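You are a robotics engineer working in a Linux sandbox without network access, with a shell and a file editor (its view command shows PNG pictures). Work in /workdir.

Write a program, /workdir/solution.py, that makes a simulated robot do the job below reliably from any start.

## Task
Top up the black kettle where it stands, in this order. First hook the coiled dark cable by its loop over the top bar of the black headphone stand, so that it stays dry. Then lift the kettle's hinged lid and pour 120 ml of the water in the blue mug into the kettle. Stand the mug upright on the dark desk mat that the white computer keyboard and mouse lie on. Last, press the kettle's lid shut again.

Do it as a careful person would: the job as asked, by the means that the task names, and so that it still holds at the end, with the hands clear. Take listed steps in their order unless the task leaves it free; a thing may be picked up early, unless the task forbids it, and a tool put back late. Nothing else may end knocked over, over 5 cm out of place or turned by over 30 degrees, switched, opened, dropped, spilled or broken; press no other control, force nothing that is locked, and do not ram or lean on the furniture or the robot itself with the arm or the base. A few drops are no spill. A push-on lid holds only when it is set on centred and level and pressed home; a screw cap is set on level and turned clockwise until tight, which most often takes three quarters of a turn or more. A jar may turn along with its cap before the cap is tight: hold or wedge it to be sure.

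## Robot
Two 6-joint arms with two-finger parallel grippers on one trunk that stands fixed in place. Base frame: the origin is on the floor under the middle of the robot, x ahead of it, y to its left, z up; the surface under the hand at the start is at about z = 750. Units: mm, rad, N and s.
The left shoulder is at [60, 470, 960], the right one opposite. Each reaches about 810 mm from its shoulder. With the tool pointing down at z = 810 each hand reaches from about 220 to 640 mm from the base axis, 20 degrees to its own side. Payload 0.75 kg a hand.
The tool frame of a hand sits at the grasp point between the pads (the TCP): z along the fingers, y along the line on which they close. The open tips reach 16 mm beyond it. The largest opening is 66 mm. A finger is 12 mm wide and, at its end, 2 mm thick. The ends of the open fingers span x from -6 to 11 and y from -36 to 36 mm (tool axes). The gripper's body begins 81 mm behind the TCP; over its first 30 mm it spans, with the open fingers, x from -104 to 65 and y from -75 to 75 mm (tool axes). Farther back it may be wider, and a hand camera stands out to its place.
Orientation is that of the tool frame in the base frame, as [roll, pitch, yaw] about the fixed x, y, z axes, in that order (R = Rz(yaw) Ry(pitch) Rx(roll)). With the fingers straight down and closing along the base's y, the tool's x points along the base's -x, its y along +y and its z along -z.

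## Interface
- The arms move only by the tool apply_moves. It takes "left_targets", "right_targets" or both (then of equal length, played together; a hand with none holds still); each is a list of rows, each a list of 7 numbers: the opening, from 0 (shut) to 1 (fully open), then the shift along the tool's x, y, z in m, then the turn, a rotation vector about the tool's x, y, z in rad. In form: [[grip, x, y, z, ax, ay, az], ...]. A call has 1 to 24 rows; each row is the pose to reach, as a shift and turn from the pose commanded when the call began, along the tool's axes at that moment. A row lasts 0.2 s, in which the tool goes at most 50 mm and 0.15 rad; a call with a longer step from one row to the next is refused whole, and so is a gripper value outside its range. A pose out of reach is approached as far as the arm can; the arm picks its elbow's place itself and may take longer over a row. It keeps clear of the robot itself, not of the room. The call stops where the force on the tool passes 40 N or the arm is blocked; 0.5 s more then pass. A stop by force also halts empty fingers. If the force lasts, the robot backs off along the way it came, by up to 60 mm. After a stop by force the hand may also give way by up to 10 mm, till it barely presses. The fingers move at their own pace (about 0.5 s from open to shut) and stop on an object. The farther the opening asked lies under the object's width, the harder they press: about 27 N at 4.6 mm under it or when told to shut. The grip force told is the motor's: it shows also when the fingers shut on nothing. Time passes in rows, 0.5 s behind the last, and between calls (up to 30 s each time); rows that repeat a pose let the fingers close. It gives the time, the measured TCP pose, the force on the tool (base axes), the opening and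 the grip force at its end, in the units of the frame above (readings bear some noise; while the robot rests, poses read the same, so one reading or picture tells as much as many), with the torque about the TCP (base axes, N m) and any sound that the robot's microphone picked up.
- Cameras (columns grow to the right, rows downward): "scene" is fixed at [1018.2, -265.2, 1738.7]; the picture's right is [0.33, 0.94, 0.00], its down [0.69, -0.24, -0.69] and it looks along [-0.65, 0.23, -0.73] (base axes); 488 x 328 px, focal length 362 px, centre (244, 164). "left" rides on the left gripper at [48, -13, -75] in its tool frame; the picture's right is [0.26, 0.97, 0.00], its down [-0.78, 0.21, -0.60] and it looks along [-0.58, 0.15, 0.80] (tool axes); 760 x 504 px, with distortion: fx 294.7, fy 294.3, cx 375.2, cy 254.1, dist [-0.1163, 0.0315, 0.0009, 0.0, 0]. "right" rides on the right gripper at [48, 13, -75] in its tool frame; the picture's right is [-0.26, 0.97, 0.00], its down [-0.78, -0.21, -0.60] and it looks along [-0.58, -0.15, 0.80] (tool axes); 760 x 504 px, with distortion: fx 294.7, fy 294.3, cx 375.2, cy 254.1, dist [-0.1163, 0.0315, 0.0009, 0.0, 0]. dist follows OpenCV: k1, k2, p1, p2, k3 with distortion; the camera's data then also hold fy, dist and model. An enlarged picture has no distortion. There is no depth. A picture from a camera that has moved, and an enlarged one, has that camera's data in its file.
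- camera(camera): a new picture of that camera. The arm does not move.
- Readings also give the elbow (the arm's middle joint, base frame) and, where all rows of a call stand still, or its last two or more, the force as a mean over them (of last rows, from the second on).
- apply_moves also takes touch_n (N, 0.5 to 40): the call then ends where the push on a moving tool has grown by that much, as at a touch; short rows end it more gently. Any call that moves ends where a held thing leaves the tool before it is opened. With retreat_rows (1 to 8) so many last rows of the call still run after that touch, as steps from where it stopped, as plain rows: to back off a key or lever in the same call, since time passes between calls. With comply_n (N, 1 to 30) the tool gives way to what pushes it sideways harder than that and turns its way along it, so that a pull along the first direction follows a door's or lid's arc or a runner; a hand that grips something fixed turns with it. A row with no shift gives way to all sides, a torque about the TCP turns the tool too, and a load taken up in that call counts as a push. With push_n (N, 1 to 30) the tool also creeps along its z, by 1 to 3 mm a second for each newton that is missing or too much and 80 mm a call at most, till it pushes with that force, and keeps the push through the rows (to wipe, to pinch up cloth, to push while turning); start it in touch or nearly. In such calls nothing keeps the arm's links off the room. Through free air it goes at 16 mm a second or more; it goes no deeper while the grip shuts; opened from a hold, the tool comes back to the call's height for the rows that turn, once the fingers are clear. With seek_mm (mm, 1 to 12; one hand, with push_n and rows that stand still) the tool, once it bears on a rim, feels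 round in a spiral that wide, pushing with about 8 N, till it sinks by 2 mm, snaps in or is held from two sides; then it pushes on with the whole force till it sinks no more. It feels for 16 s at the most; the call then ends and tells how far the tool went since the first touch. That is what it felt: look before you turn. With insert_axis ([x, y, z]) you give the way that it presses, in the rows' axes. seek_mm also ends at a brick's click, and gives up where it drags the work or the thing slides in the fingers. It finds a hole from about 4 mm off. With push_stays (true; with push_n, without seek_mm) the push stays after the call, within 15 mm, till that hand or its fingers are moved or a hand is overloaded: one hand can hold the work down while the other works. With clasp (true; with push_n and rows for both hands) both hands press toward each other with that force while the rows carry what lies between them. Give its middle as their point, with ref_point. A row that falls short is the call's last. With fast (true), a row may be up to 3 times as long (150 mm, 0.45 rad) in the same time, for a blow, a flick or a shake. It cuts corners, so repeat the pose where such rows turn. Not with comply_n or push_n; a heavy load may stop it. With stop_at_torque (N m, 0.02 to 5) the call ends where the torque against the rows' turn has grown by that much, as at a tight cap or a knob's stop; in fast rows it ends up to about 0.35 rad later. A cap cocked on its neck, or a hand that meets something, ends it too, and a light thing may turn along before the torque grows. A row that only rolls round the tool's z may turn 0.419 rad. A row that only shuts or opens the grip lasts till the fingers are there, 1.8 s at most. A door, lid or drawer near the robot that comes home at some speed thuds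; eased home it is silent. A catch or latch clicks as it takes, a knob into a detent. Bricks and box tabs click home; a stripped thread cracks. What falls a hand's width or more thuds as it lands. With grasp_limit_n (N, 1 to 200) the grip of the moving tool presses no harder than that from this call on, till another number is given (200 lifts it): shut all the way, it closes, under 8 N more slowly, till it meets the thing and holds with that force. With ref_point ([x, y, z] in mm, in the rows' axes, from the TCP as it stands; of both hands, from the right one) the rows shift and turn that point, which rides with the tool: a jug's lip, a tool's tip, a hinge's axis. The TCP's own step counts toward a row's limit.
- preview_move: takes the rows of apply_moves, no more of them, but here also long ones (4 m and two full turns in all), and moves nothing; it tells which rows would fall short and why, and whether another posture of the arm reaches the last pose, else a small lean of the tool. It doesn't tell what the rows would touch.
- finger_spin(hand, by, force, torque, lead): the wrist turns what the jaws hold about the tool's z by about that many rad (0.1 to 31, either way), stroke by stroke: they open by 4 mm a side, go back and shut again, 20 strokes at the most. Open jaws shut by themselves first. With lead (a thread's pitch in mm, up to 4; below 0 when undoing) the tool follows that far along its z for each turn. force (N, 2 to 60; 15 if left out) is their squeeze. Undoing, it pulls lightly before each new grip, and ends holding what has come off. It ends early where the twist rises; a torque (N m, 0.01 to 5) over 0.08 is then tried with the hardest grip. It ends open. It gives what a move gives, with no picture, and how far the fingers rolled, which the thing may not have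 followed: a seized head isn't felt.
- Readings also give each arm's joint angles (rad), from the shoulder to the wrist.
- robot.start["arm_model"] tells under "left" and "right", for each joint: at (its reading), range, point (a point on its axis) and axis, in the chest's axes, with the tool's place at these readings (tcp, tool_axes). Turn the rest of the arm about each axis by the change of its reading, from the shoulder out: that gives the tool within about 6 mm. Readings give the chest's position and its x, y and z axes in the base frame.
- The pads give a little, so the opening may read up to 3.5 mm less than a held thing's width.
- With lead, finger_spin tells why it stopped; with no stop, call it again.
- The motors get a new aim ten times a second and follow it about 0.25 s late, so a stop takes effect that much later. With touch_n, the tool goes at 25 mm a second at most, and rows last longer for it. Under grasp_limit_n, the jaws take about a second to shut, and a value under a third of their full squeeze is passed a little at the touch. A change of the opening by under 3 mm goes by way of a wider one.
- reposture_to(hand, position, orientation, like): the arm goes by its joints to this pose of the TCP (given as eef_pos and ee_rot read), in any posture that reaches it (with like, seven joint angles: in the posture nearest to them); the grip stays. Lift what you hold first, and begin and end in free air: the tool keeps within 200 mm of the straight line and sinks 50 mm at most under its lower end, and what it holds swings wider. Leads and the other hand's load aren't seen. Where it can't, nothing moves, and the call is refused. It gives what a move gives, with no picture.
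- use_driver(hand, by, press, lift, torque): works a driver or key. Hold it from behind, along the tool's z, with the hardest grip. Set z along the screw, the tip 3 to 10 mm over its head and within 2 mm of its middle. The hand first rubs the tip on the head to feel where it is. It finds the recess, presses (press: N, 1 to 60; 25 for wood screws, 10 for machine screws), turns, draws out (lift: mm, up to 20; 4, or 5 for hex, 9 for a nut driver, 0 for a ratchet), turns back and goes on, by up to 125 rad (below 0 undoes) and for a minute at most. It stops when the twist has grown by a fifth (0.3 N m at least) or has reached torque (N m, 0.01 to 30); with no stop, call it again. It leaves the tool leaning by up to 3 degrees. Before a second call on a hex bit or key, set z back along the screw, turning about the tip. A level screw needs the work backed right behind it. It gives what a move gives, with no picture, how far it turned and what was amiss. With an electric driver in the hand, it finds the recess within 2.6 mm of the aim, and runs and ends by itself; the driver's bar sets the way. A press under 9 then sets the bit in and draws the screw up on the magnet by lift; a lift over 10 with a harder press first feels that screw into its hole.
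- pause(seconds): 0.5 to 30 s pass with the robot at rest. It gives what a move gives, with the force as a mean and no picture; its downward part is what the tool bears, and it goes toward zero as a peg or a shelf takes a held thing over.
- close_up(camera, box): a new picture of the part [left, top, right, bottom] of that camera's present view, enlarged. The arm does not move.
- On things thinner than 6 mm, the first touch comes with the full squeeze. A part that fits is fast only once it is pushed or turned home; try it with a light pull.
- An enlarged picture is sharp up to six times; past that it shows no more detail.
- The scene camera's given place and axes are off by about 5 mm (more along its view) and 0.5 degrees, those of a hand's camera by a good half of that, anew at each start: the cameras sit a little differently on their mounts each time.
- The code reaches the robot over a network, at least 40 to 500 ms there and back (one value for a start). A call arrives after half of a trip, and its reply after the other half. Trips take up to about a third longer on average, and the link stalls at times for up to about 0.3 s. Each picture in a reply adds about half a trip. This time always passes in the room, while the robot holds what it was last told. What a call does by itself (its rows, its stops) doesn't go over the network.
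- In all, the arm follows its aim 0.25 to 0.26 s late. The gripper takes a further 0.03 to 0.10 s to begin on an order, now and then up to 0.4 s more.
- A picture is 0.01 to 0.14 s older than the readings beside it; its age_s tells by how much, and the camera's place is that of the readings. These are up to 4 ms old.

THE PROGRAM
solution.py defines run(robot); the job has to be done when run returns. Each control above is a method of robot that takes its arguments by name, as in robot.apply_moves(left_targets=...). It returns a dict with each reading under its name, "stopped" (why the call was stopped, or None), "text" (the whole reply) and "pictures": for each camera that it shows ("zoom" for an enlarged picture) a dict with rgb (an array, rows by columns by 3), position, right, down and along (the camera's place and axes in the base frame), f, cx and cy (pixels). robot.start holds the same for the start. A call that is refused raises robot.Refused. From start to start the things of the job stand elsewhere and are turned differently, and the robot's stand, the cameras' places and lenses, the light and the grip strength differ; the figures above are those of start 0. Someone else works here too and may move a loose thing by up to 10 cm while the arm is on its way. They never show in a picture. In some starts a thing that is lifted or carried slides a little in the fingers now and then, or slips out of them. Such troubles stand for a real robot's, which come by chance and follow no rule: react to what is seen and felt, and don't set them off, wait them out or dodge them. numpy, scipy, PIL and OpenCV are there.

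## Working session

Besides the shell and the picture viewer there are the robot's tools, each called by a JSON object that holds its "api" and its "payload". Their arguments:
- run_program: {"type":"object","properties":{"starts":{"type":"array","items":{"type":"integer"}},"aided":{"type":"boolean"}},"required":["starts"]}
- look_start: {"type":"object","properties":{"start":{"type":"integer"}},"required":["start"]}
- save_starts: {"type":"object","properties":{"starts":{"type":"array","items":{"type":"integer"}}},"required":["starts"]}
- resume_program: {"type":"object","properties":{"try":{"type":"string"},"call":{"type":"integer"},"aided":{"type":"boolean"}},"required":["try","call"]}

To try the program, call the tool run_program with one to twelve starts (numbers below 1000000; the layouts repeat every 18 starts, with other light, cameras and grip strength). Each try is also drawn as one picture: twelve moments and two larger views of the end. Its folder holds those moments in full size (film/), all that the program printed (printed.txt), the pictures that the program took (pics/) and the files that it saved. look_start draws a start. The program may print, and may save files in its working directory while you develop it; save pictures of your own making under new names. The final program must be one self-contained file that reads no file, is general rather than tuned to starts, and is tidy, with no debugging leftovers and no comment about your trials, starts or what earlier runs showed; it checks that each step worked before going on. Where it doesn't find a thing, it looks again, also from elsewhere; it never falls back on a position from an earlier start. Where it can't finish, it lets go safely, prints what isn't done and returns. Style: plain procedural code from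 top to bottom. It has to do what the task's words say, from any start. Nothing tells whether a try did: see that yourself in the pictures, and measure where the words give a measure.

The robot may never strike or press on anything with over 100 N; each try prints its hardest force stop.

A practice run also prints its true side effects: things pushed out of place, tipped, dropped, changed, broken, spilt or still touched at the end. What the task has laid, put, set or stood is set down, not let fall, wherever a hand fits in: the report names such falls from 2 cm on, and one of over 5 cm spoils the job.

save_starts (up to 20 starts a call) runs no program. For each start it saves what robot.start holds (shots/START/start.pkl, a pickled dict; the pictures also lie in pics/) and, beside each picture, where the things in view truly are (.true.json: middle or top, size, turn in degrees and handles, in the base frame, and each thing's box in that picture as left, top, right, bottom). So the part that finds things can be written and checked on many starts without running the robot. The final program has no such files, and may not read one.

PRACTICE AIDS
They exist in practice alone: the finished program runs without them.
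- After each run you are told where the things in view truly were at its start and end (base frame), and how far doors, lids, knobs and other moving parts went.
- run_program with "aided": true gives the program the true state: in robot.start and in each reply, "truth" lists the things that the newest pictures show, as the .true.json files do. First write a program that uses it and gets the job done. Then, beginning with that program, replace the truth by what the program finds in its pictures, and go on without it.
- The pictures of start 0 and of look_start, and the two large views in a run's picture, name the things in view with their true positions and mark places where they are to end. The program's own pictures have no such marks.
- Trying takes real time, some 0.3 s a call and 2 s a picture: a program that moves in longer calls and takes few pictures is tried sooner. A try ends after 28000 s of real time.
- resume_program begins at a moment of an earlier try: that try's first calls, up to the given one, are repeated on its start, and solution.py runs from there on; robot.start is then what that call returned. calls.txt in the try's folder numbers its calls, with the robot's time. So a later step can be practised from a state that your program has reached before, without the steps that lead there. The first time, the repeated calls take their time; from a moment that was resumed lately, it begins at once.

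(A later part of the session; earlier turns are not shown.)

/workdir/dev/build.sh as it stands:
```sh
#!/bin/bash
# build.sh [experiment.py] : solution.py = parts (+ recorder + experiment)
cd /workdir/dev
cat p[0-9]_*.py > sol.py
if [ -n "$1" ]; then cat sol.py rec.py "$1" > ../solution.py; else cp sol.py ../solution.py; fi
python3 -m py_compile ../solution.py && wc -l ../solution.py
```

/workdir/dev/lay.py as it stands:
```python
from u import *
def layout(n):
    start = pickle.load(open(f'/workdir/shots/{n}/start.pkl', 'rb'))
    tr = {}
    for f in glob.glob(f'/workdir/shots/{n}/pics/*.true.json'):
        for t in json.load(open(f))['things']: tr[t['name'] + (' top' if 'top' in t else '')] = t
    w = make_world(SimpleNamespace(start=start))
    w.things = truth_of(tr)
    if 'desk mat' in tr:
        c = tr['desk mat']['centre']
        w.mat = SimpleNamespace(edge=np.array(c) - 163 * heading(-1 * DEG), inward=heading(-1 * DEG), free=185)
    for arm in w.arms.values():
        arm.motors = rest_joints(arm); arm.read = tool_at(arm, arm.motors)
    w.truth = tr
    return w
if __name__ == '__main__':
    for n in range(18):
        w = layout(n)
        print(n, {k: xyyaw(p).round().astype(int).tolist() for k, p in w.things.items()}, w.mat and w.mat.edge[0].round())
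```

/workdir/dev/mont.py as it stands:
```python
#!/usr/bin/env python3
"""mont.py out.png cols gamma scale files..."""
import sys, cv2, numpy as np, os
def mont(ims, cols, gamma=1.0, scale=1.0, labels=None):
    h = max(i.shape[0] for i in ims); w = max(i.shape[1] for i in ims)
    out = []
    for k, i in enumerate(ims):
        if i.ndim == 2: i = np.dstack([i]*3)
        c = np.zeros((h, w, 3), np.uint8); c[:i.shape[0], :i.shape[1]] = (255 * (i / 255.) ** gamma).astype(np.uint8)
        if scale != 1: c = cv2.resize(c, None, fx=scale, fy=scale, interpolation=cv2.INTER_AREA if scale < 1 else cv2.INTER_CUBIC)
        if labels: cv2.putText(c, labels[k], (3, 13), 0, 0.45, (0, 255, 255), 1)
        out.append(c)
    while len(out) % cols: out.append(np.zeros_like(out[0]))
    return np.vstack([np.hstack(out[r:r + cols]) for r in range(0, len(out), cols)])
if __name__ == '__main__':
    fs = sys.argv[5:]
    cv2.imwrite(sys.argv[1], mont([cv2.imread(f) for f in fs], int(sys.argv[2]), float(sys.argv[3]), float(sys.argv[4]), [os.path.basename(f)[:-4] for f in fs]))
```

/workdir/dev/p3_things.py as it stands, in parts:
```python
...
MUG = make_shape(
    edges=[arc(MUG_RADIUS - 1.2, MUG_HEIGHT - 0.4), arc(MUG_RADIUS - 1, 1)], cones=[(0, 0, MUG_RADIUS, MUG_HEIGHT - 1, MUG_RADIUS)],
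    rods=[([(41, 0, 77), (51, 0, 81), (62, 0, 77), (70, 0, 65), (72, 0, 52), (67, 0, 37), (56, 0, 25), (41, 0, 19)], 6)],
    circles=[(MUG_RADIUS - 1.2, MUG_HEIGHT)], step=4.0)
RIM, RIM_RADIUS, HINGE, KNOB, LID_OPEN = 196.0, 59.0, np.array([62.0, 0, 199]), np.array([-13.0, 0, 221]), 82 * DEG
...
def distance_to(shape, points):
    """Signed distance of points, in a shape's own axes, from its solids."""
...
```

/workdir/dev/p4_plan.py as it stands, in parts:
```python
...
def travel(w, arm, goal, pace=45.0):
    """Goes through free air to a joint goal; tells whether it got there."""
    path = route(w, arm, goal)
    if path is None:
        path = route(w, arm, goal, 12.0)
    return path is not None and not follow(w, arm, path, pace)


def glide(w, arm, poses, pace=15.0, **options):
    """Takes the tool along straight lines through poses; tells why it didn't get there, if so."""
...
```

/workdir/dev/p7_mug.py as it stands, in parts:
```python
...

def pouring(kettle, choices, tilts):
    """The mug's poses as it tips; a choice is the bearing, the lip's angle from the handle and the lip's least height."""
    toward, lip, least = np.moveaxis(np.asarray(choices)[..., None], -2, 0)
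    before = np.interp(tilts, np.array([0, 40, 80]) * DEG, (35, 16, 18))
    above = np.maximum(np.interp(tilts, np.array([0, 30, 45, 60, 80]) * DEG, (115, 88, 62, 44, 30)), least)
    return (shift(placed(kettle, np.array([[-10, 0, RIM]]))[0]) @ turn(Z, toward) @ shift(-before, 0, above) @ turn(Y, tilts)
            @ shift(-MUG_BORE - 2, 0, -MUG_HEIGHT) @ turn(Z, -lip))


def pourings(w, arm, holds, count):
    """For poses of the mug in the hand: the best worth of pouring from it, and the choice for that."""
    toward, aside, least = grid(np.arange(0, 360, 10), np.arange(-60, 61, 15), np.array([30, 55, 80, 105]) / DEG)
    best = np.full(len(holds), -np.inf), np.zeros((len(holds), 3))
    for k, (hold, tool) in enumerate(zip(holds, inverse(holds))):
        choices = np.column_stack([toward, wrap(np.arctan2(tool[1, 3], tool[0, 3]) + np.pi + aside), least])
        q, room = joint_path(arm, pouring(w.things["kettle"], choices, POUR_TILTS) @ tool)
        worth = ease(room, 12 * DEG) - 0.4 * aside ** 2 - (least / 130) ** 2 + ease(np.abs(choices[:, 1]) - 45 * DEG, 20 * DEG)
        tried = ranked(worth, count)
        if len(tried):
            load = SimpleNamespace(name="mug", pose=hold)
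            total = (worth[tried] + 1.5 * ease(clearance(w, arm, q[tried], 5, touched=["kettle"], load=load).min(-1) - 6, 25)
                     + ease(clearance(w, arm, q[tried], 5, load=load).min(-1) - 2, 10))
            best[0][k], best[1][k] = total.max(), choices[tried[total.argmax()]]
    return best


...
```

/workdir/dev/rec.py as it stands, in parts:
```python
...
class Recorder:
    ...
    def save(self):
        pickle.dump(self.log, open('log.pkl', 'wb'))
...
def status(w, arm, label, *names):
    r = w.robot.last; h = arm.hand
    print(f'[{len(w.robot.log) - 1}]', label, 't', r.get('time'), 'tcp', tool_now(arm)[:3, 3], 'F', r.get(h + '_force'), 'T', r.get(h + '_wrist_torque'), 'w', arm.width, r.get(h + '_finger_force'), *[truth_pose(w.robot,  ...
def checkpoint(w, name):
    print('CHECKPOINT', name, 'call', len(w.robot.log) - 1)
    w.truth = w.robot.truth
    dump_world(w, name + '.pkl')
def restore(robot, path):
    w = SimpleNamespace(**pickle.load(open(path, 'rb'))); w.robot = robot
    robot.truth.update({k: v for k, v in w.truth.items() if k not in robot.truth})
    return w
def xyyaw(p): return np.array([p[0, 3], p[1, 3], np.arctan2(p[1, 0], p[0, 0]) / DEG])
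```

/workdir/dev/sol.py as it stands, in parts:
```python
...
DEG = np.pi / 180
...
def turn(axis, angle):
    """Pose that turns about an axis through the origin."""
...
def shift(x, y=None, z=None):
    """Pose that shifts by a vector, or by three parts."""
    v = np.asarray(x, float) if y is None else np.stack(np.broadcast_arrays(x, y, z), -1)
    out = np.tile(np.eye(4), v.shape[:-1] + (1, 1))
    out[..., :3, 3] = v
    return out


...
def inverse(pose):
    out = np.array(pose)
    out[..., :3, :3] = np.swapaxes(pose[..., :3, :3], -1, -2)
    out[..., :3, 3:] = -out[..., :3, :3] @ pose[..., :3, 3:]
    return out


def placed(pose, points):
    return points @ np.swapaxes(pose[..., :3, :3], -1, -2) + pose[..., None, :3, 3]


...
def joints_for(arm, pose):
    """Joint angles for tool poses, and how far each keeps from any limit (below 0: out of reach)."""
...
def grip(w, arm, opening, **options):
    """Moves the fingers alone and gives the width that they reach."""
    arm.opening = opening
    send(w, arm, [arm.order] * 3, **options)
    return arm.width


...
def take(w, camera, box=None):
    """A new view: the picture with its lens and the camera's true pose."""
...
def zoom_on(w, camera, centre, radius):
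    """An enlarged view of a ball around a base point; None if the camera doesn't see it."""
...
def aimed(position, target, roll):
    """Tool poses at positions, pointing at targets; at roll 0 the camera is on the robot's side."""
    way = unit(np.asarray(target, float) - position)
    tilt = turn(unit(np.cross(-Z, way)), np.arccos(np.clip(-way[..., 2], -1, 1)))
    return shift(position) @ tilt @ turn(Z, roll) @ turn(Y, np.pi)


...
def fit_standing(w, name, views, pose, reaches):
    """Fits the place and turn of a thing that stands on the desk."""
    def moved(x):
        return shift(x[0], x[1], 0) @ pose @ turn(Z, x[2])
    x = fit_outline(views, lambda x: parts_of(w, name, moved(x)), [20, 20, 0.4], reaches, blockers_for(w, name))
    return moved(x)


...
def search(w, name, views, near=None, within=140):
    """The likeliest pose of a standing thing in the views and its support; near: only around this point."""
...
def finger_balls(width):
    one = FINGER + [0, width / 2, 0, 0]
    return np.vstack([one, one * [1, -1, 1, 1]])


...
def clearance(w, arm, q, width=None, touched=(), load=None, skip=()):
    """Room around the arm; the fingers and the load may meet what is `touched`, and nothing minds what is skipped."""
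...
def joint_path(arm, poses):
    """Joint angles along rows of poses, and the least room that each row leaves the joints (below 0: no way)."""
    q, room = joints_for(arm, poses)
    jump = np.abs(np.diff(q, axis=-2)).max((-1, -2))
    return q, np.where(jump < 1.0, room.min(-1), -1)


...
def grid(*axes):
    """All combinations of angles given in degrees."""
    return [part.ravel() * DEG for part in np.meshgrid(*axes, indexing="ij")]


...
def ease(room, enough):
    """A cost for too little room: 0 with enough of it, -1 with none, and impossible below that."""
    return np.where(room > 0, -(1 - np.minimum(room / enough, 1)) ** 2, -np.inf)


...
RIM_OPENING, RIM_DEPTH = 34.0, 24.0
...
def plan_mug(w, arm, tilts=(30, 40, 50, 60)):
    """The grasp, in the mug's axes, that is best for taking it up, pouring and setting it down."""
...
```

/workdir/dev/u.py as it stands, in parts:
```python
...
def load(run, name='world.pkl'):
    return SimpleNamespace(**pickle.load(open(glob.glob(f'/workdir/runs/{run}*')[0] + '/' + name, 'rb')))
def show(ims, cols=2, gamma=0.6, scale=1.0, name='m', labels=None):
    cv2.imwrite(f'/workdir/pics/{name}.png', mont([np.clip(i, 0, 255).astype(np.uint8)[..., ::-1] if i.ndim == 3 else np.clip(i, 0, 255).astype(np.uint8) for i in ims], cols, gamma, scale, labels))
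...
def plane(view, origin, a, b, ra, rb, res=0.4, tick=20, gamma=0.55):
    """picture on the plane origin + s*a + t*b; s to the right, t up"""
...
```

View /workdir/pics/m.png

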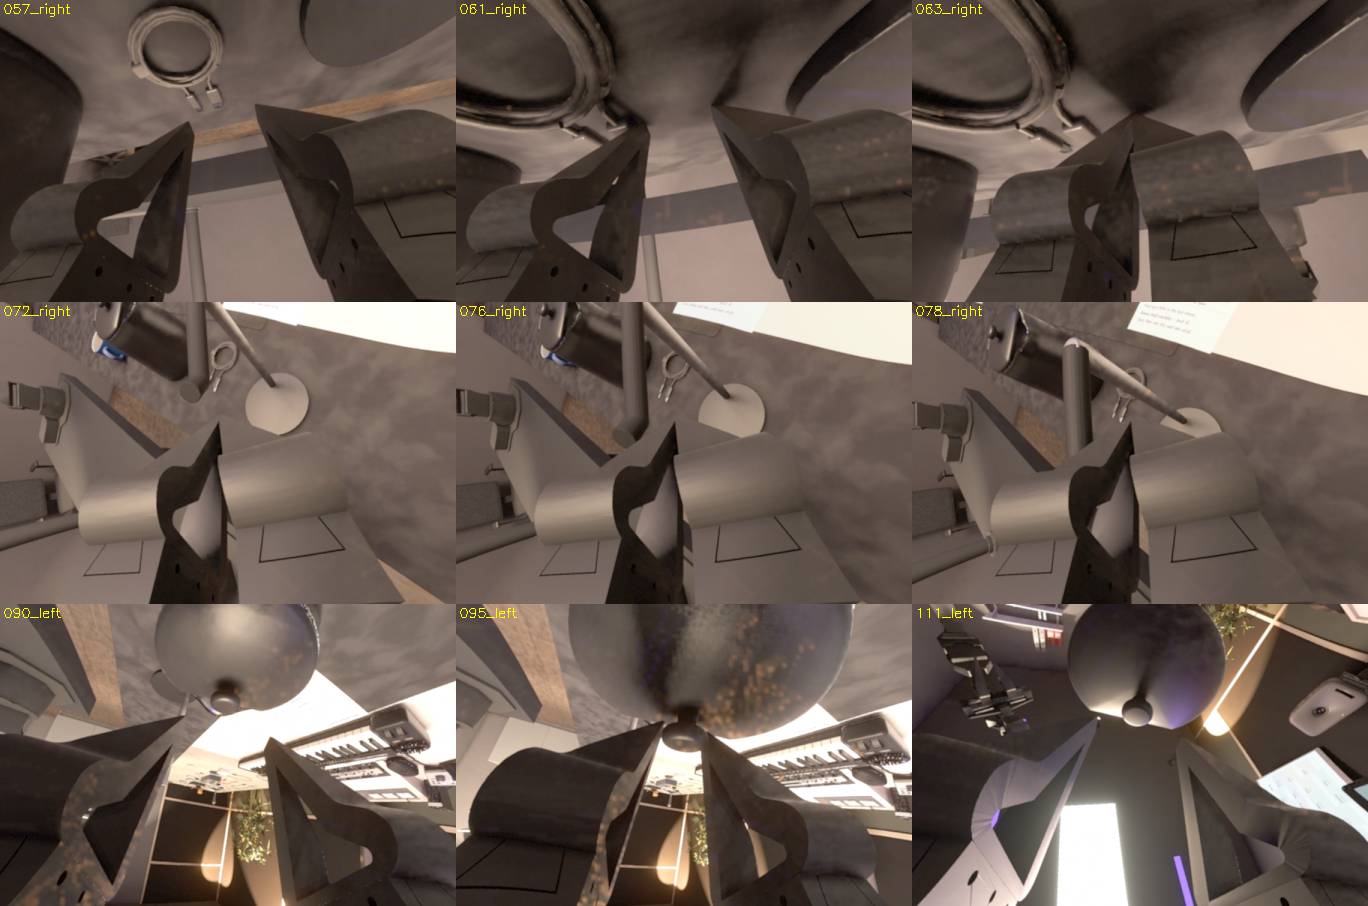

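```bash
cd /workdir/dev; cat >> p4_plan.py <<'E'
E
cat > e3.py <<'E'
def run(robot):
    robot = Recorder(robot)
    try:
        w = restore(robot, '/workdir/runs/005_start0/opened.pkl')
        L, R = w.arms['left'], w.arms['right']
        g = plan_mug(w, L)
        print('grasp', g)
        pose = w.things['mug'] @ g
        L.opening = RIM_OPENING
        # views of the water
        m = w.things['mug'][:3, 3] + [0, 0, 70]
        shots = []
        for off in ([-20, 30, 130], [-70, 70, 120]):
            q, room = joints_for(L, aimed(m + off, m, np.arange(-180, 180, 20) * DEG))
            travel(w, L, q[np.argmin(np.where(room > 0.1, np.abs(q[:, 5]), 99))])
            shots += [take(w, 'left'), zoom_on(w, 'left', m, 60)]
        w.things['mug'] = fit_standing(w, 'mug', shots, w.things['mug'], (5, 3, 2)); print(xyyaw(w.things['mug']))
        pose = w.things['mug'] @ g
        print(travel(w, L, joints_for(L, shift(0, 0, 60) @ pose)[0])); shots.append(take(w, 'left'))
        print(glide(w, L, pose, 8)); status(w, L, 'down', 'mug'); print('goal', pose[:3, 3]); shots.append(take(w, 'left'))
        grip(w, L, 0); status(w, L, 'shut', 'mug'); shots.append(take(w, 'left'))
        w.shots = shots; checkpoint(w, 'pinched')
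        L.load = SimpleNamespace(name='mug', pose=inverse(g))
        for up in (10, 30, 90):
            print(glide(w, L, shift(0, 0, up) @ pose, 6)); status(w, L, 'up', 'mug'); print(L.bias / DEG); shots.append(take(w, 'left'))
        robot.pause(seconds=10); status(w, L, 'paused', 'mug'); shots.append(take(w, 'left'))
        zoom_on(w, 'scene', m + [0, 0, 90], 120)
        checkpoint(w, 'lifted')
    finally:
        robot.save()
E
./build.sh e3.py
```

```text
1215 ../solution.py
```

{"api": "resume_program", "payload": {"try": "005_start0", "call": 92, "aided": true}}

```text
start 0: the program ran to its end; ended at 261 s after 21 calls; force stops 0; side effects: mug blue is still touched; picture: runs/006_start0/film.png
truly, at the start (base frame, mm): coiled cable middle [379.0, -242.0, 757.0], turned -179.0 degrees; headphone stand top [398.0, -406.0, 1020.0], turned -55.0 degrees; kettle lid middle [433.0, -68.0, 949.0], turned to -0.0 degrees (shut 0.0, open 82.0); mug middle [370.0, 230.0, 797.0], turned -116.0 degrees; kettle middle [426.0, -41.0, 848.0], turned 104.0 degrees; desk mat middle [716.0, 305.0, 751.0], turned -91.0 degrees; headphone stand middle [405.0, -401.0, 890.0], turned -55.0 degrees
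truly, at the end (base frame, mm): coiled cable middle [445.0, -230.0, 757.0], turned -180.0 degrees; headphone stand top [398.0, -406.0, 1020.0], turned -55.0 degrees; kettle lid middle [420.0, -20.0, 1006.0], turned to 82.0 degrees (shut 0.0, open 82.0); mug middle [364.0, 218.0, 882.0], turned -126.0 degrees; kettle middle [426.0, -41.0, 848.0], turned 104.0 degrees; desk mat middle [716.0, 305.0, 751.0], turned -91.0 degrees; kettle switch middle [514.0, 7.0, 772.0], turned to 0.0 degrees (shut 0.0, open 14.0); headphone stand middle [405.0, -401.0, 890.0], turned -55.0 degrees; arrow left key middle [759.0, 239.0, 759.0], slid to -0.0 (shut 0.0, open 2.0); arrow down key middle [759.0, 220.0, 759.0], slid to -0.0 (shut 0.0, open 2.0); right ctrl key middle [759.0, 266.0, 759.0], slid to -0.0 (shut 0.0, open 2.0)
truly, parts that move: kettle lid turns from 0 (shut) to 82 (open) degrees: -0 at the start, -0 to 82 on the way, 82 at the end; kettle switch turns from 0 (shut) to 14 (open) degrees: -0 at the start, -0 to -0 on the way, 0 at the end; number pad comma key slides from 0 (shut) to 2 (open) mm: -0 at the start, -0 to -0 on the way, -0 at the end; mouse button slides from 0 (shut) to 1 (open) mm: -0 at the start, -0 to -0 on the way, -0 at the end; number pad point key slides from 0 (shut) to 2 (open) mm: -0 at the start, -0 to -0 on the way, -0 at the end; right ctrl key slides from 0 (shut) to 2 (open) mm: -0 at the start, -0 to -0 on the way, -0 at the end; menu key slides from 0 (shut) to 2 (open) mm: -0 at the start, -0 to -0 on the way, -0 at the end; arrow left key slides from 0 (shut) to 2 (open) mm: -0 at the start, -0 to -0 on the way, -0 at the end
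100 38 -0.8359545833435275 -0.15230870989335432
grasp [[  0.56   0.5    0.66  16.77]
 [  0.32  -0.87   0.38 -33.04]
 [  0.77   0.    -0.64  82.72]
 [  0.     0.     0.     1.  ]]
[ 379.25  250.36 -112.78]
True
None
[9] down t 234.7 tcp [345.26 246.81 839.15] F [-3.3, 0.7, 16.5] T [0.73, -0.28, 0.27] w 34.1 0.1 {'centre': [370.0, 230.0, 797.0], 'yaw': -116.0, 'tilt': 0, 'foot_top_z': [750.0, 845.0]}
goal [342.29 247.69 832.72]
[11] shut t 241.0 tcp [346.14 247.6  838.95] F [-3.3, 1.6, 14.5] T [0.75, -0.07, 0.21] w 10.8 27.1 {'centre': [373.0, 234.0, 799.0], 'yaw': -107.0, 'tilt': 3, 'foot_top_z': [749.0, 850.0]}
CHECKPOINT pinched call 12
None
[13] up t 242.7 tcp [341.4  249.02 839.53] F [9.6, 1.1, -7.3] T [-0.12, 0.01, -0.11] w 10.3 27.2 {'centre': [370.0, 234.0, 800.0], 'yaw': -110.0, 'tilt': 5, 'foot_top_z': [749.0, 852.0]}
[-0.1  -0.48  0.19  0.37 -0.24 -0.32]
None
[15] up t 244.9 tcp [338.5  247.48 856.19] F [-1.1, -0.2, -15.5] T [0.33, 0.0, 0.31] w 6.5 26.8 {'centre': [358.0, 217.0, 813.0], 'yaw': -125.0, 'tilt': 16, 'foot_top_z': [750.0, 876.0]}
[ 0.1   0.19  0.27  0.07 -0.36  0.17]
None
[17] up t 249.4 tcp [341.63 248.76 920.43] F [0.8, -2.0, -15.1] T [0.19, -0.06, 0.31] w 6.5 27.0 {'centre': [362.0, 218.0, 878.0], 'yaw': -125.0, 'tilt': 16, 'foot_top_z': [814.0, 942.0]}
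[-0.11  0.53  0.21 -0.2  -0.01  0.31]
[19] paused t 260.2 tcp [341.63 248.76 920.43] F [3.4, -1.5, -12.8] T [0.08, 0.04, 0.12] w 6.5 26.7 {'centre': [364.0, 218.0, 882.0], 'yaw': -126.0, 'tilt': 16, 'foot_top_z': [818.0, 946.0]}
CHECKPOINT lifted call 21
```

```bash
cd /workdir; P=runs/006_start0/pics; ls $P/*.png; python3 dev/mont.py pics/m.png 3 0.7 0.6 $(ls $P/*.png | tail -12)
```

```text
runs/006_start0/pics/116_scene.png
runs/006_start0/pics/118_left.png
runs/006_start0/pics/119_zoom.png
runs/006_start0/pics/121_left.png
runs/006_start0/pics/122_zoom.png
runs/006_start0/pics/125_left.png
runs/006_start0/pics/127_left.png
runs/006_start0/pics/129_left.png
runs/006_start0/pics/131_left.png
runs/006_start0/pics/134_left.png
runs/006_start0/pics/136_left.png
runs/006_start0/pics/139_left.png
runs/006_start0/pics/140_zoom.png
```

View /workdir/pics/m.png

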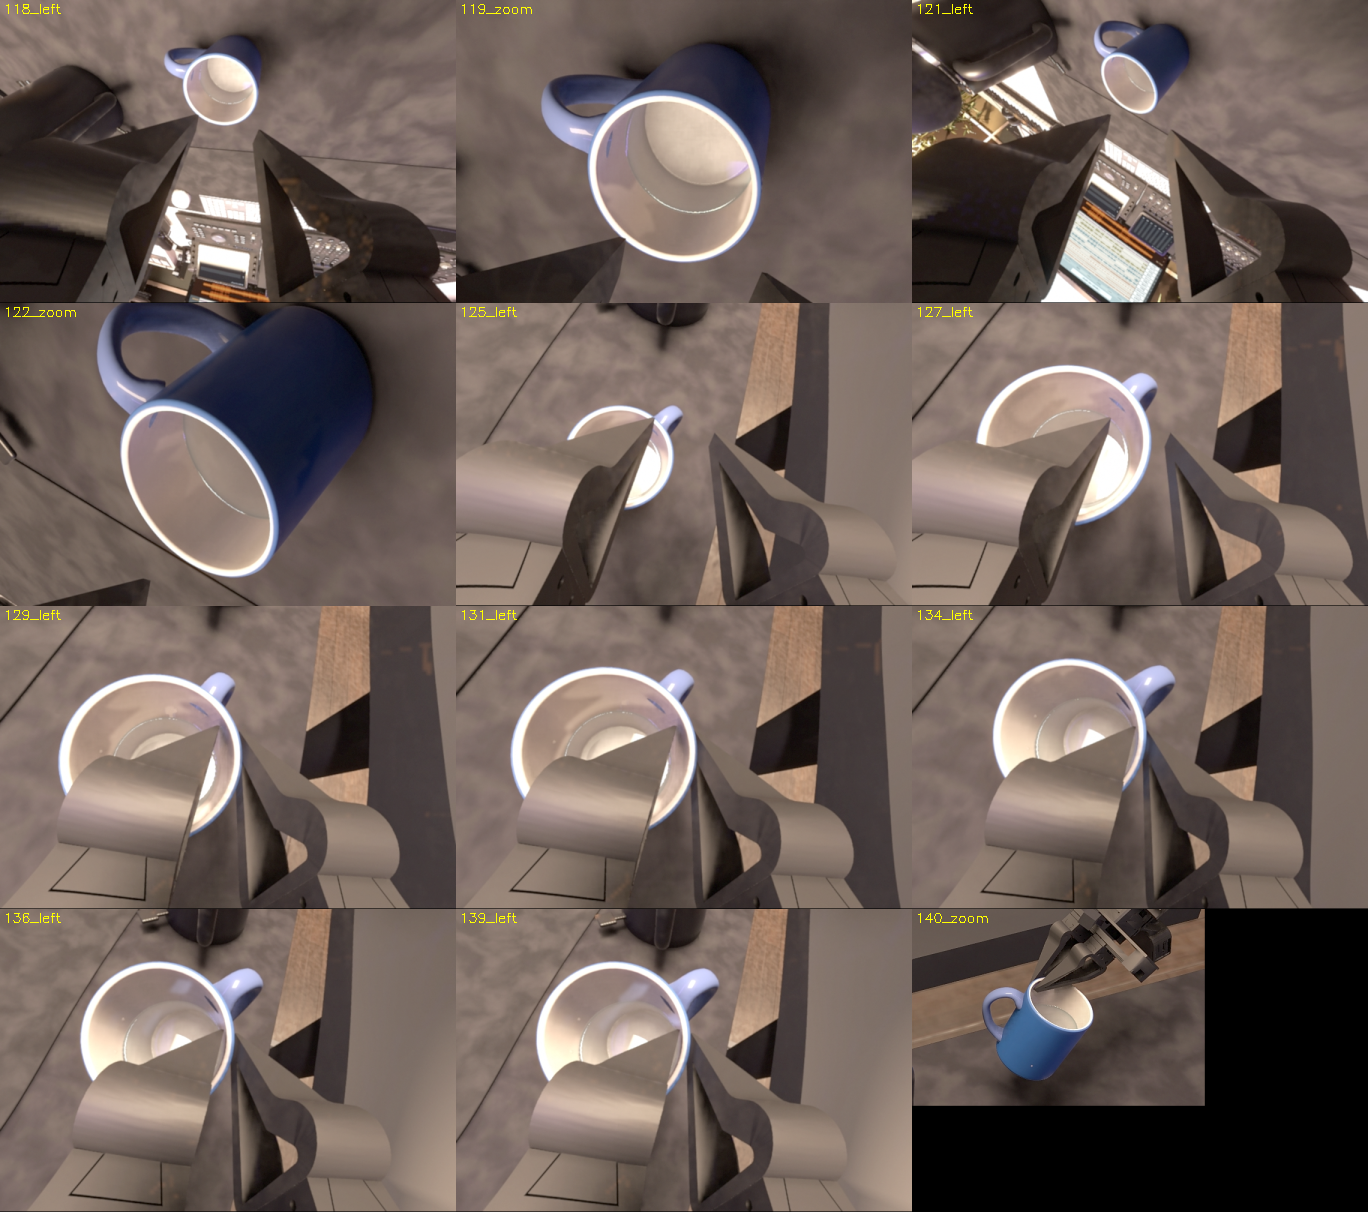

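```bash
cd /workdir/dev; cat > t13.py <<'E'
from u import *
w = load('006_start0', 'pinched.pkl')
M = w.things['mug']
ims = [plane(v, M[:3, 3], M[:3, 0], Z, (20, 95), (0, 105), res=0.2, tick=10) for v in (w.shots[3], w.shots[1])]
w2 = load('004_start15'); w2.lid = 0
vs = w2.shots['mug']
M2 = search(w2, 'mug', vs)[0]
for v in vs[1::2]:
    e = placed(inverse(M2), v.pose[None, :3, 3])[0]; print(e)
ims += [plane(v, M2[:3, 3], M2[:3, 0], Z, (20, 95), (0, 105), res=0.2, tick=10) for v in (vs[7], vs[9])]
ims += [plane(v, M2[:3, 3] + 80 * Z, M2[:3, 0], M2[:3, 1], (20, 95), (-52, 53), res=0.2, tick=10) for v in vs[1:6:2]]
print([placed(inverse(M), v.pose[None, :3, 3])[0] for v in w.shots[:4]])
show(ims, 4, 1.0, 0.9)
E
python3 t13.py
```

```text
[ 13.11 -42.58 251.06]
[ -16.34 -132.63  225.21]
[-72.76  25.15 260.6 ]
[-127.64  -69.63  234.76]
[ -40.72 -200.5   236.3 ]
[array([-13.9, -93.4, 259.1]), array([-13.9, -93.4, 259. ]), array([ -19.7 , -168.28,  230.71]), array([ -19.71, -168.51,  230.71])]
```

View /workdir/pics/m.png

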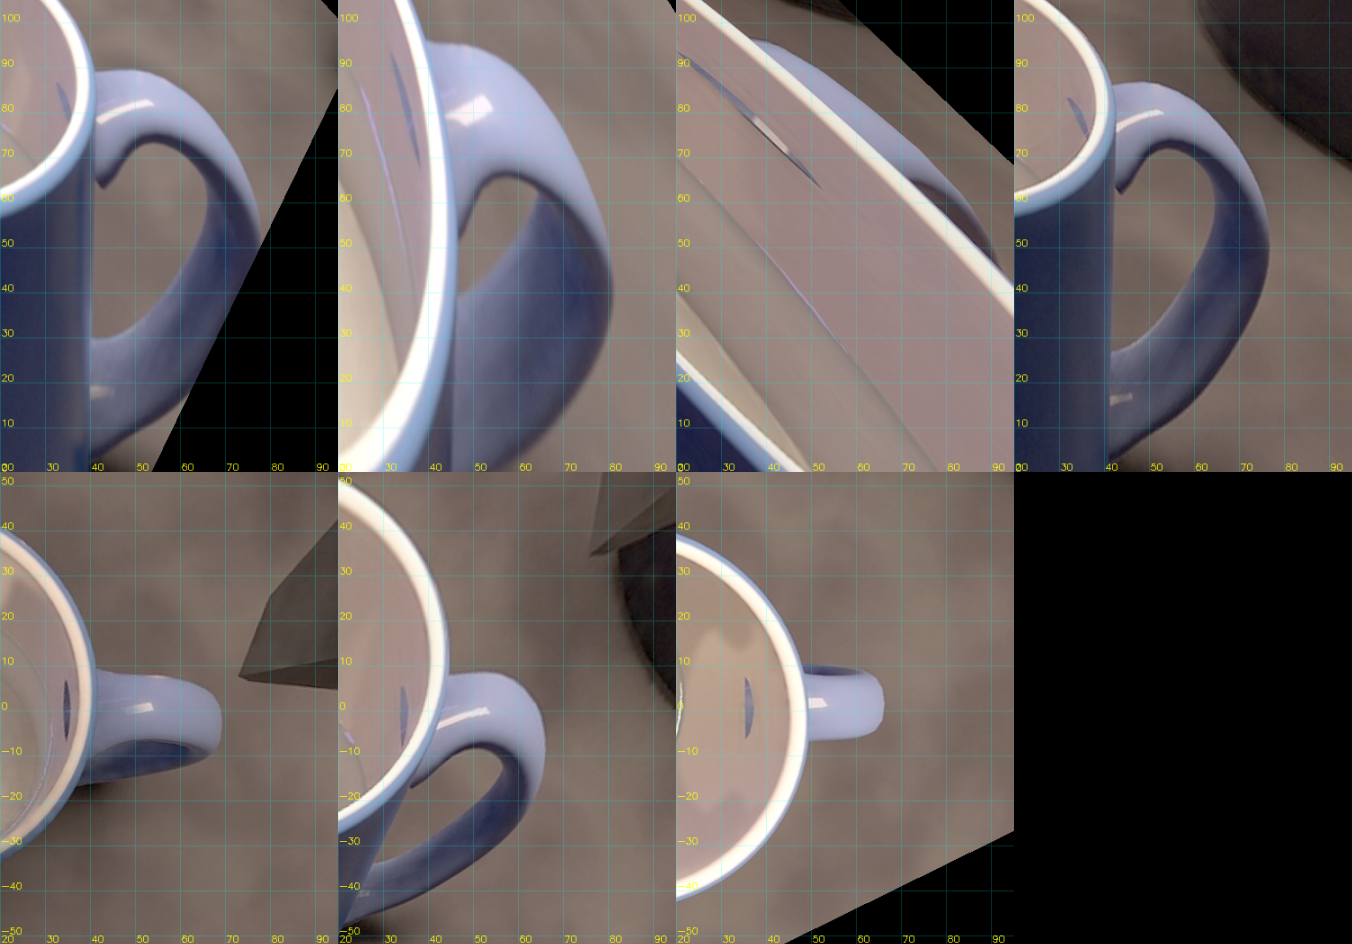

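```bash
cd /workdir/dev; python3 - <<'E'
s=open('p3_things.py').read()
s=s.replace('''rods=[([(41, 0, 77), (51, 0, 81), (62, 0, 77), (70, 0, 65), (72, 0, 52), (67, 0, 37), (56, 0, 25), (41, 0, 19)], 6)],''',
'''rods=[([(41, y, 76), (50, y, 80), (60, y, 76), (68, y, 66), (71, y, 54), (68, y, 40), (60, y, 27), (50, y, 20), (41, y, 16)], 4)
          for y in (-3, 3)],''')
open('p3_things.py','w').write(s)
s=open('p7_mug.py').read()
s=s.replace('''def pouring(''','''def handle_grasps(pitch, flip):
    """Tool poses in the mug's axes that pinch its handle, pointing at the mug and down by a pitch."""
    crossing = np.column_stack([np.interp(pitch, np.array([15, 40, 75]) * DEG, v) for v in ((70, 67, 65), (0, 0, 0), (58, 66, 71))])
    return shift(crossing) @ turn(Y, -np.pi / 2 - pitch) @ turn(Z, flip) @ shift(-2, 0, 10)


def pouring(''',1)
s=s.replace("toward, aside, least = grid(np.arange(0, 360, 10), np.arange(-60, 61, 15), np.array([30, 55, 80, 105]) / DEG)","toward, aside, least = grid(np.arange(0, 360, 10), np.arange(-120, 121, 15), np.array([30, 55, 80, 105]) / DEG)").replace("- 0.4 * aside ** 2 ","")
s=s.replace("clearance(w, arm, q[tried], 5,","clearance(w, arm, q[tried], 14,")
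open('p7_mug.py','w').write(s)
E
./build.sh; cat > t11.py <<'E'
from lay import *
pitch, flip = grid((20, 30, 40, 50, 60, 75), (0, 180))
grasps = handle_grasps(pitch, flip)
o = np.argsort(-grasps[:, 2, 0], kind='stable'); grasps = grasps[o]; pitch = pitch[o]
print(pitch / DEG, grasps[:, 2, 0], distance_to(MUG, placed(grasps, finger_balls(14)[:, :3])).min(-1))
print((distance_to(SimpleNamespace(cones=MUG.cones, rods=()), placed(grasps, finger_balls(14)[:, :3])) - finger_balls(14)[:, 3]).min(-1))
for n in range(18):
    w = layout(n); w.lid = LID_OPEN; arm = w.arms['left']
    q, room = joint_path(arm, shift(0, 0, np.array([0.0, 45, 90])) @ w.things["mug"] @ grasps[:, None])
    pick = ease(room, 12 * DEG) + ease(clearance(w, arm, q, 40, touched=["mug"]).min(-1) - 4, 20)
    a, b = pourings(w, arm, inverse(grasps), 400)
    k = a.argmax()
    print(n, 'pick', pick); print('   pour', a, b[k] / [DEG, DEG, 1])
E
python3 t11.py
```

```text
1146 ../solution.py
[20. 30. 40. 50. 60. 75. 75. 60. 50. 40. 30. 20.] [ 0.94  0.87  0.77  0.64  0.5   0.26 -0.26 -0.5  -0.64 -0.77 -0.87 -0.94] [6.59 6.4  6.69 5.86 5.01 2.93 3.35 4.74 5.44 6.31 6.03 6.46]
[ 5.41  5.1   5.49  7.15  9.41  8.63 12.45  8.77  6.58  5.01  4.72  5.16]
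0 pick [ -inf -0.53 -0.   -0.   -0.   -0.   -0.   -0.   -0.   -0.   -0.   -0.05]
   pour [-0.08 -0.19 -0.19 -0.38 -0.64  -inf  -inf -0.6  -0.38 -0.19 -0.14 -0.05] [  30. -135.   30.]
1 pick [ -inf -0.54 -0.   -0.   -0.   -0.   -0.   -0.   -0.   -0.   -0.   -0.35]
   pour [-0.05 -0.05 -0.05 -0.05 -0.06 -0.85 -1.12 -0.05 -0.05 -0.05 -0.05 -0.05] [230.  75.  30.]
2 pick [ -inf -0.53 -0.   -0.   -0.   -0.   -0.   -0.   -0.   -0.   -0.   -0.09]
   pour [-0.05 -0.05 -0.05 -0.05 -0.05 -0.05 -0.07 -0.05 -0.05 -0.05 -0.05 -0.05] [ 340. -165.   30.]
3 pick [ -inf -0.53 -0.   -0.   -0.   -0.   -0.   -0.   -0.   -0.   -0.   -0.05]
   pour [-0.05 -0.05 -0.05 -0.05 -0.05 -0.05 -0.38 -0.05 -0.05 -0.05 -0.06 -0.05] [ 320. -105.   30.]
4 pick [ -inf -0.53 -0.   -0.   -0.   -0.   -0.   -0.   -0.   -0.   -0.   -0.42]
   pour [-0.05 -0.05 -0.05 -0.05 -0.05 -0.13 -0.38 -0.05 -0.05 -0.05 -0.05 -0.05] [210. 135.  30.]
5 pick [-inf -inf -inf -inf -inf -inf -inf -inf -inf -inf -inf -inf]
   pour [-0.05 -0.05 -0.05 -0.18 -0.28 -0.61 -0.65 -0.38 -0.18 -0.05 -0.05 -0.05] [210. 135.  30.]
6 pick [ -inf -0.53 -0.   -0.   -0.   -0.   -0.   -0.   -0.   -0.   -0.01 -0.32]
   pour [-0.05 -0.05 -0.05 -0.05 -0.19 -0.38 -0.65 -0.38 -0.18 -0.05 -0.05 -0.05] [140.  75.  30.]
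7 pick [ -inf -1.51 -0.06 -0.   -0.   -0.   -0.   -0.   -0.   -0.06 -0.98  -inf]
   pour [-0.05 -0.05 -0.07 -0.2  -0.38 -0.65 -0.65 -0.38 -0.18 -0.05 -0.05 -0.05] [220. 135.  30.]
8 pick [ -inf -0.59 -0.36 -0.27 -0.16 -0.01 -0.01 -0.17 -0.28 -0.37 -0.49 -0.97]
   pour [-0.05 -0.05 -0.05 -0.05 -0.05 -0.41 -0.85 -0.05 -0.05 -0.05 -0.05 -0.05] [230.  75.  30.]
9 pick [ -inf -0.53 -0.   -0.   -0.   -0.   -0.   -0.   -0.   -0.   -0.   -0.5 ]
   pour [-0.05 -0.05 -0.05 -0.05 -0.05 -0.05 -0.1  -0.05 -0.05 -0.05 -0.05 -0.05] [ 350. -165.   30.]
10 pick [ -inf  -inf  -inf  -inf  -inf -0.14 -0.13  -inf  -inf  -inf  -inf  -inf]
   pour [-0.05 -0.05 -0.06 -0.18 -0.32 -0.65 -0.59 -0.29 -0.18 -0.05 -0.05 -0.05] [210. 135.  30.]
11 pick [ -inf -0.53 -0.   -0.   -0.   -0.   -0.   -0.   -0.   -0.   -0.   -0.05]
   pour [-0.05 -0.05 -0.05 -0.06 -0.07 -0.24 -0.65 -0.05 -0.05 -0.05 -0.05 -0.05] [200. 135.  30.]
12 pick [ -inf -0.53 -0.42 -0.15 -0.   -0.   -0.   -0.   -0.   -0.   -0.    -inf]
   pour [-0.05 -0.05 -0.12 -0.22 -0.38 -0.65 -0.65 -0.38 -0.22 -0.17 -0.05 -0.05] [  0. -90.  30.]
13 pick [ -inf -0.56 -0.   -0.   -0.   -0.   -0.   -0.   -0.   -0.   -0.03 -0.72]
   pour [-0.05 -0.05 -0.05 -0.05 -0.05 -0.05 -0.09 -0.05 -0.05 -0.05 -0.05 -0.05] [ 10. -90.  30.]
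14 pick [ -inf -0.53 -0.   -0.   -0.   -0.   -0.   -0.   -0.   -0.   -0.   -0.17]
   pour [-0.05 -0.05 -0.05 -0.05 -0.18 -0.38 -0.65 -0.32 -0.18 -0.05 -0.05 -0.05] [240. 150.  30.]
15 pick [ -inf -0.53 -0.04 -0.   -0.   -0.   -0.   -0.   -0.   -0.01 -0.11 -0.37]
   pour [-0.05 -0.05 -0.05 -0.05 -0.05 -0.05 -0.19 -0.05 -0.05 -0.05 -0.05 -0.05] [210. 135.  30.]
16 pick [ -inf  -inf -0.89 -0.   -0.   -0.    -inf  -inf  -inf  -inf  -inf  -inf]
   pour [-0.05 -0.05 -0.05 -0.05 -0.06 -0.23 -0.65 -0.26 -0.1  -0.05 -0.05 -0.05] [150.  90.  30.]
17 pick [ -inf -0.53 -0.   -0.   -0.   -0.   -0.   -0.   -0.   -0.   -0.   -0.05]
   pour [-0.1  -0.33 -0.38 -0.38 -0.38 -0.65 -0.65 -0.38 -0.21 -0.3  -0.26 -0.42] [ 90. -75.  30.]
```

```bash
cd /workdir/dev; cat > e3.py <<'E'
def inhand(w, arm):
    t = w.robot.truth['mug']
    return t['tilt'], t['yaw'], t['centre']
def run(robot):
    robot = Recorder(robot)
    try:
        w = restore(robot, '/workdir/runs/005_start0/opened.pkl')
        L, R = w.arms['left'], w.arms['right']
        gs = handle_grasps(np.array([40, 40]) * DEG, np.array([0, np.pi])); g = gs[gs[:, 2, 0].argmax()]
        pose = w.things['mug'] @ g
        L.opening = 44
        shots = []
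        print(travel(w, L, joints_for(L, pose @ shift(0, 0, -70))[0])); shots.append(take(w, 'left'))
        w.things['mug'] = fit_standing(w, 'mug', shots, w.things['mug'], (5, 3, 2)); print(xyyaw(w.things['mug']))
        pose = w.things['mug'] @ g
        print(glide(w, L, pose @ shift(0, 0, -30), 8)); shots.append(take(w, 'left'))
        print(glide(w, L, pose, 8)); status(w, L, 'down', 'mug'); print('goal', pose[:3, 3]); shots.append(take(w, 'left'))
        grip(w, L, 0); status(w, L, 'shut', 'mug'); shots.append(take(w, 'left'))
        w.shots = shots; checkpoint(w, 'pinched')
        L.load = SimpleNamespace(name='mug', pose=inverse(g))
        for up in (10, 30, 90):
            print(glide(w, L, shift(0, 0, up) @ pose, 6)); status(w, L, 'up', 'mug'); print(L.bias / DEG); shots.append(take(w, 'left'))
        robot.pause(seconds=10); status(w, L, 'paused', 'mug'); shots.append(take(w, 'left'))
        zoom_on(w, 'scene', w.things['mug'][:3, 3] + [0, 0, 140], 120)
        checkpoint(w, 'lifted')
        up = shift(0, 0, 90) @ w.things['mug']
        for ax, a in ((X, 30), (X, -30), (Y, -30), (Y, 0)):
            print(glide(w, L, up @ shift(0, 0, 50) @ turn(ax, a * DEG) @ shift(0, 0, -50) @ g, 6)); status(w, L, f'tilt {ax} {a}', 'mug'); shots.append(take(w, 'left'))
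    finally:
        robot.save()
E
./build.sh e3.py
```

```text
1222 ../solution.py
```

{"api": "resume_program", "payload": {"try": "005_start0", "call": 92, "aided": true}}

```text
start 0: the program ran to its end; ended at 292 s after 32 calls; force stops 0; side effects: mug blue tipped; spilled 93 ml or g; mug blue is still touched; something was spilt; picture: runs/007_start0/film.png
truly, at the start (base frame, mm): coiled cable middle [379.0, -242.0, 757.0], turned -179.0 degrees; headphone stand top [398.0, -406.0, 1020.0], turned -55.0 degrees; kettle lid middle [433.0, -68.0, 949.0], turned to -0.0 degrees (shut 0.0, open 82.0); mug middle [370.0, 230.0, 797.0], turned -116.0 degrees; kettle middle [426.0, -41.0, 848.0], turned 104.0 degrees; desk mat middle [716.0, 305.0, 751.0], turned -91.0 degrees; headphone stand middle [405.0, -401.0, 890.0], turned -55.0 degrees
truly, at the end (base frame, mm): coiled cable middle [445.0, -230.0, 757.0], turned -180.0 degrees; headphone stand top [398.0, -406.0, 1020.0], turned -55.0 degrees; kettle lid middle [420.0, -20.0, 1006.0], turned to 82.0 degrees (shut 0.0, open 82.0); mug middle [362.0, 211.0, 864.0], turned -116.0 degrees; kettle middle [426.0, -41.0, 848.0], turned 104.0 degrees; desk mat middle [716.0, 305.0, 751.0], turned -91.0 degrees; kettle switch middle [514.0, 7.0, 772.0], turned to 0.0 degrees (shut 0.0, open 14.0); arrow right key middle [758.0, 201.0, 759.0], slid to -0.0 (shut 0.0, open 2.0); number pad zero key middle [758.0, 170.0, 759.0], slid to -0.0 (shut 0.0, open 2.0); arrow down key middle [759.0, 220.0, 759.0], slid to -0.0 (shut 0.0, open 2.0); number pad point key middle [758.0, 142.0, 759.0], slid to -0.0 (shut 0.0, open 2.0); headphone stand middle [405.0, -401.0, 890.0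], turned -55.0 degrees; arrow left key middle [759.0, 239.0, 759.0], slid to -0.0 (shut 0.0, open 2.0); number pad comma key middle [758.0, 123.0, 759.0], slid to -0.0 (shut 0.0, open 2.0); right ctrl key middle [759.0, 266.0, 759.0], slid to -0.0 (shut 0.0, open 2.0); menu key middle [759.0, 293.0, 759.0], slid to -0.0 (shut 0.0, open 2.0)
truly, parts that move: kettle lid turns from 0 (shut) to 82 (open) degrees: -0 at the start, -0 to 82 on the way, 82 at the end; kettle switch turns from 0 (shut) to 14 (open) degrees: 0 at the start, 0 to 0 on the way, 0 at the end; number pad point key slides from 0 (shut) to 2 (open) mm: -0 at the start, -0 to -0 on the way, -0 at the end; number pad comma key slides from 0 (shut) to 2 (open) mm: -0 at the start, -0 to -0 on the way, -0 at the end; number pad zero key slides from 0 (shut) to 2 (open) mm: -0 at the start, -0 to -0 on the way, -0 at the end; arrow right key slides from 0 (shut) to 2 (open) mm: -0 at the start, -0 to -0 on the way, -0 at the end; arrow down key slides from 0 (shut) to 2 (open) mm: -0 at the start, -0 to -0 on the way, -0 at the end; arrow left key slides from 0 (shut) to 2 (open) mm: -0 at the start, -0 to -0 on the way, -0 at the end
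True
[ 380.36  249.86 -115.35]
None
None
[5] down t 224.1 tcp [354.37 195.09 807.87] F [7.8, -15.3, -7.3] T [0.21, 0.11, 0.19] w 44.3 0.1 {'centre': [370.0, 230.0, 797.0], 'yaw': -116.0, 'tilt': 0, 'foot_top_z': [750.0, 845.0]}
goal [354.4  195.07 808.04]
[7] shut t 225.9 tcp [354.48 195.42 807.46] F [5.1, -11.5, -2.0] T [0.33, 0.0, 0.12] w 9.6 27.4 {'centre': [370.0, 230.0, 798.0], 'yaw': -115.0, 'tilt': 0, 'foot_top_z': [750.0, 845.0]}
CHECKPOINT pinched call 8
None
[9] up t 227.4 tcp [353.88 197.22 814.09] F [6.5, -10.2, -13.1] T [-0.36, -0.02, -0.13] w 9.6 26.6 {'centre': [370.0, 231.0, 801.0], 'yaw': -116.0, 'tilt': 4, 'foot_top_z': [749.0, 852.0]}
[-0.03  0.37  0.16  0.05  0.19 -0.22]
None
[11] up t 229.6 tcp [352.98 195.21 834.16] F [-0.5, 1.2, -14.0] T [-0.41, 0.0, -0.22] w 9.5 27.6 {'centre': [367.0, 226.0, 810.0], 'yaw': -116.0, 'tilt': 16, 'foot_top_z': [749.0, 872.0]}
[-0.03  0.56  0.16  0.05 -0.1  -0.4 ]
None
[13] up t 234.1 tcp [353.22 194.72 896.01] F [0.7, 0.8, -14.2] T [-0.53, 0.15, -0.13] w 9.5 27.5 {'centre': [367.0, 224.0, 871.0], 'yaw': -116.0, 'tilt': 18, 'foot_top_z': [809.0, 934.0]}
[-0.03  0.6   0.24  0.41 -0.29 -0.2 ]
[15] paused t 244.9 tcp [353.22 194.72 896.01] F [3.2, -4.2, -10.3] T [-0.44, 0.15, -0.03] w 9.5 27.1 {'centre': [368.0, 222.0, 874.0], 'yaw': -116.0, 'tilt': 18, 'foot_top_z': [811.0, 938.0]}
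CHECKPOINT lifted call 17
None
[19] tilt [1. 0. 0.] 30 t 253.9 tcp [350.11 195.83 897.66] F [6.1, -13.9, -10.7] T [-0.09, 0.24, 0.2] w 9.6 27.2 {'centre': [372.0, 218.0, 871.0], 'yaw': -123.0, 'tilt': 36, 'foot_top_z': [793.0, 949.0]}
None
[24] tilt [1. 0. 0.] -30 t 271.2 tcp [358.63 194.15 897.19] F [-12.2, 18.4, -3.2] T [-0.44, -0.3, -0.22] w 9.2 26.9 {'centre': [350.0, 219.0, 868.0], 'yaw': -95.0, 'tilt': 46, 'foot_top_z': [785.0, 950.0]}
None
[28] tilt [0. 1. 0.] -30 t 283.6 tcp [359.66 205.97 927.19] F [11.9, -14.9, -5.1] T [0.29, 0.13, 0.06] w 9.2 27.3 {'centre': [358.0, 205.0, 886.0], 'yaw': -115.0, 'tilt': 67, 'foot_top_z': [813.0, 958.0]}
None
[31] tilt [0. 1. 0.] 0 t 292.2 tcp [354.6  194.2  899.34] F [-7.9, 16.2, -3.3] T [-0.46, 0.2, -0.12] w 9.2 26.7 {'centre': [362.0, 211.0, 864.0], 'yaw': -116.0, 'tilt': 37, 'foot_top_z': [792.0, 937.0]}
```

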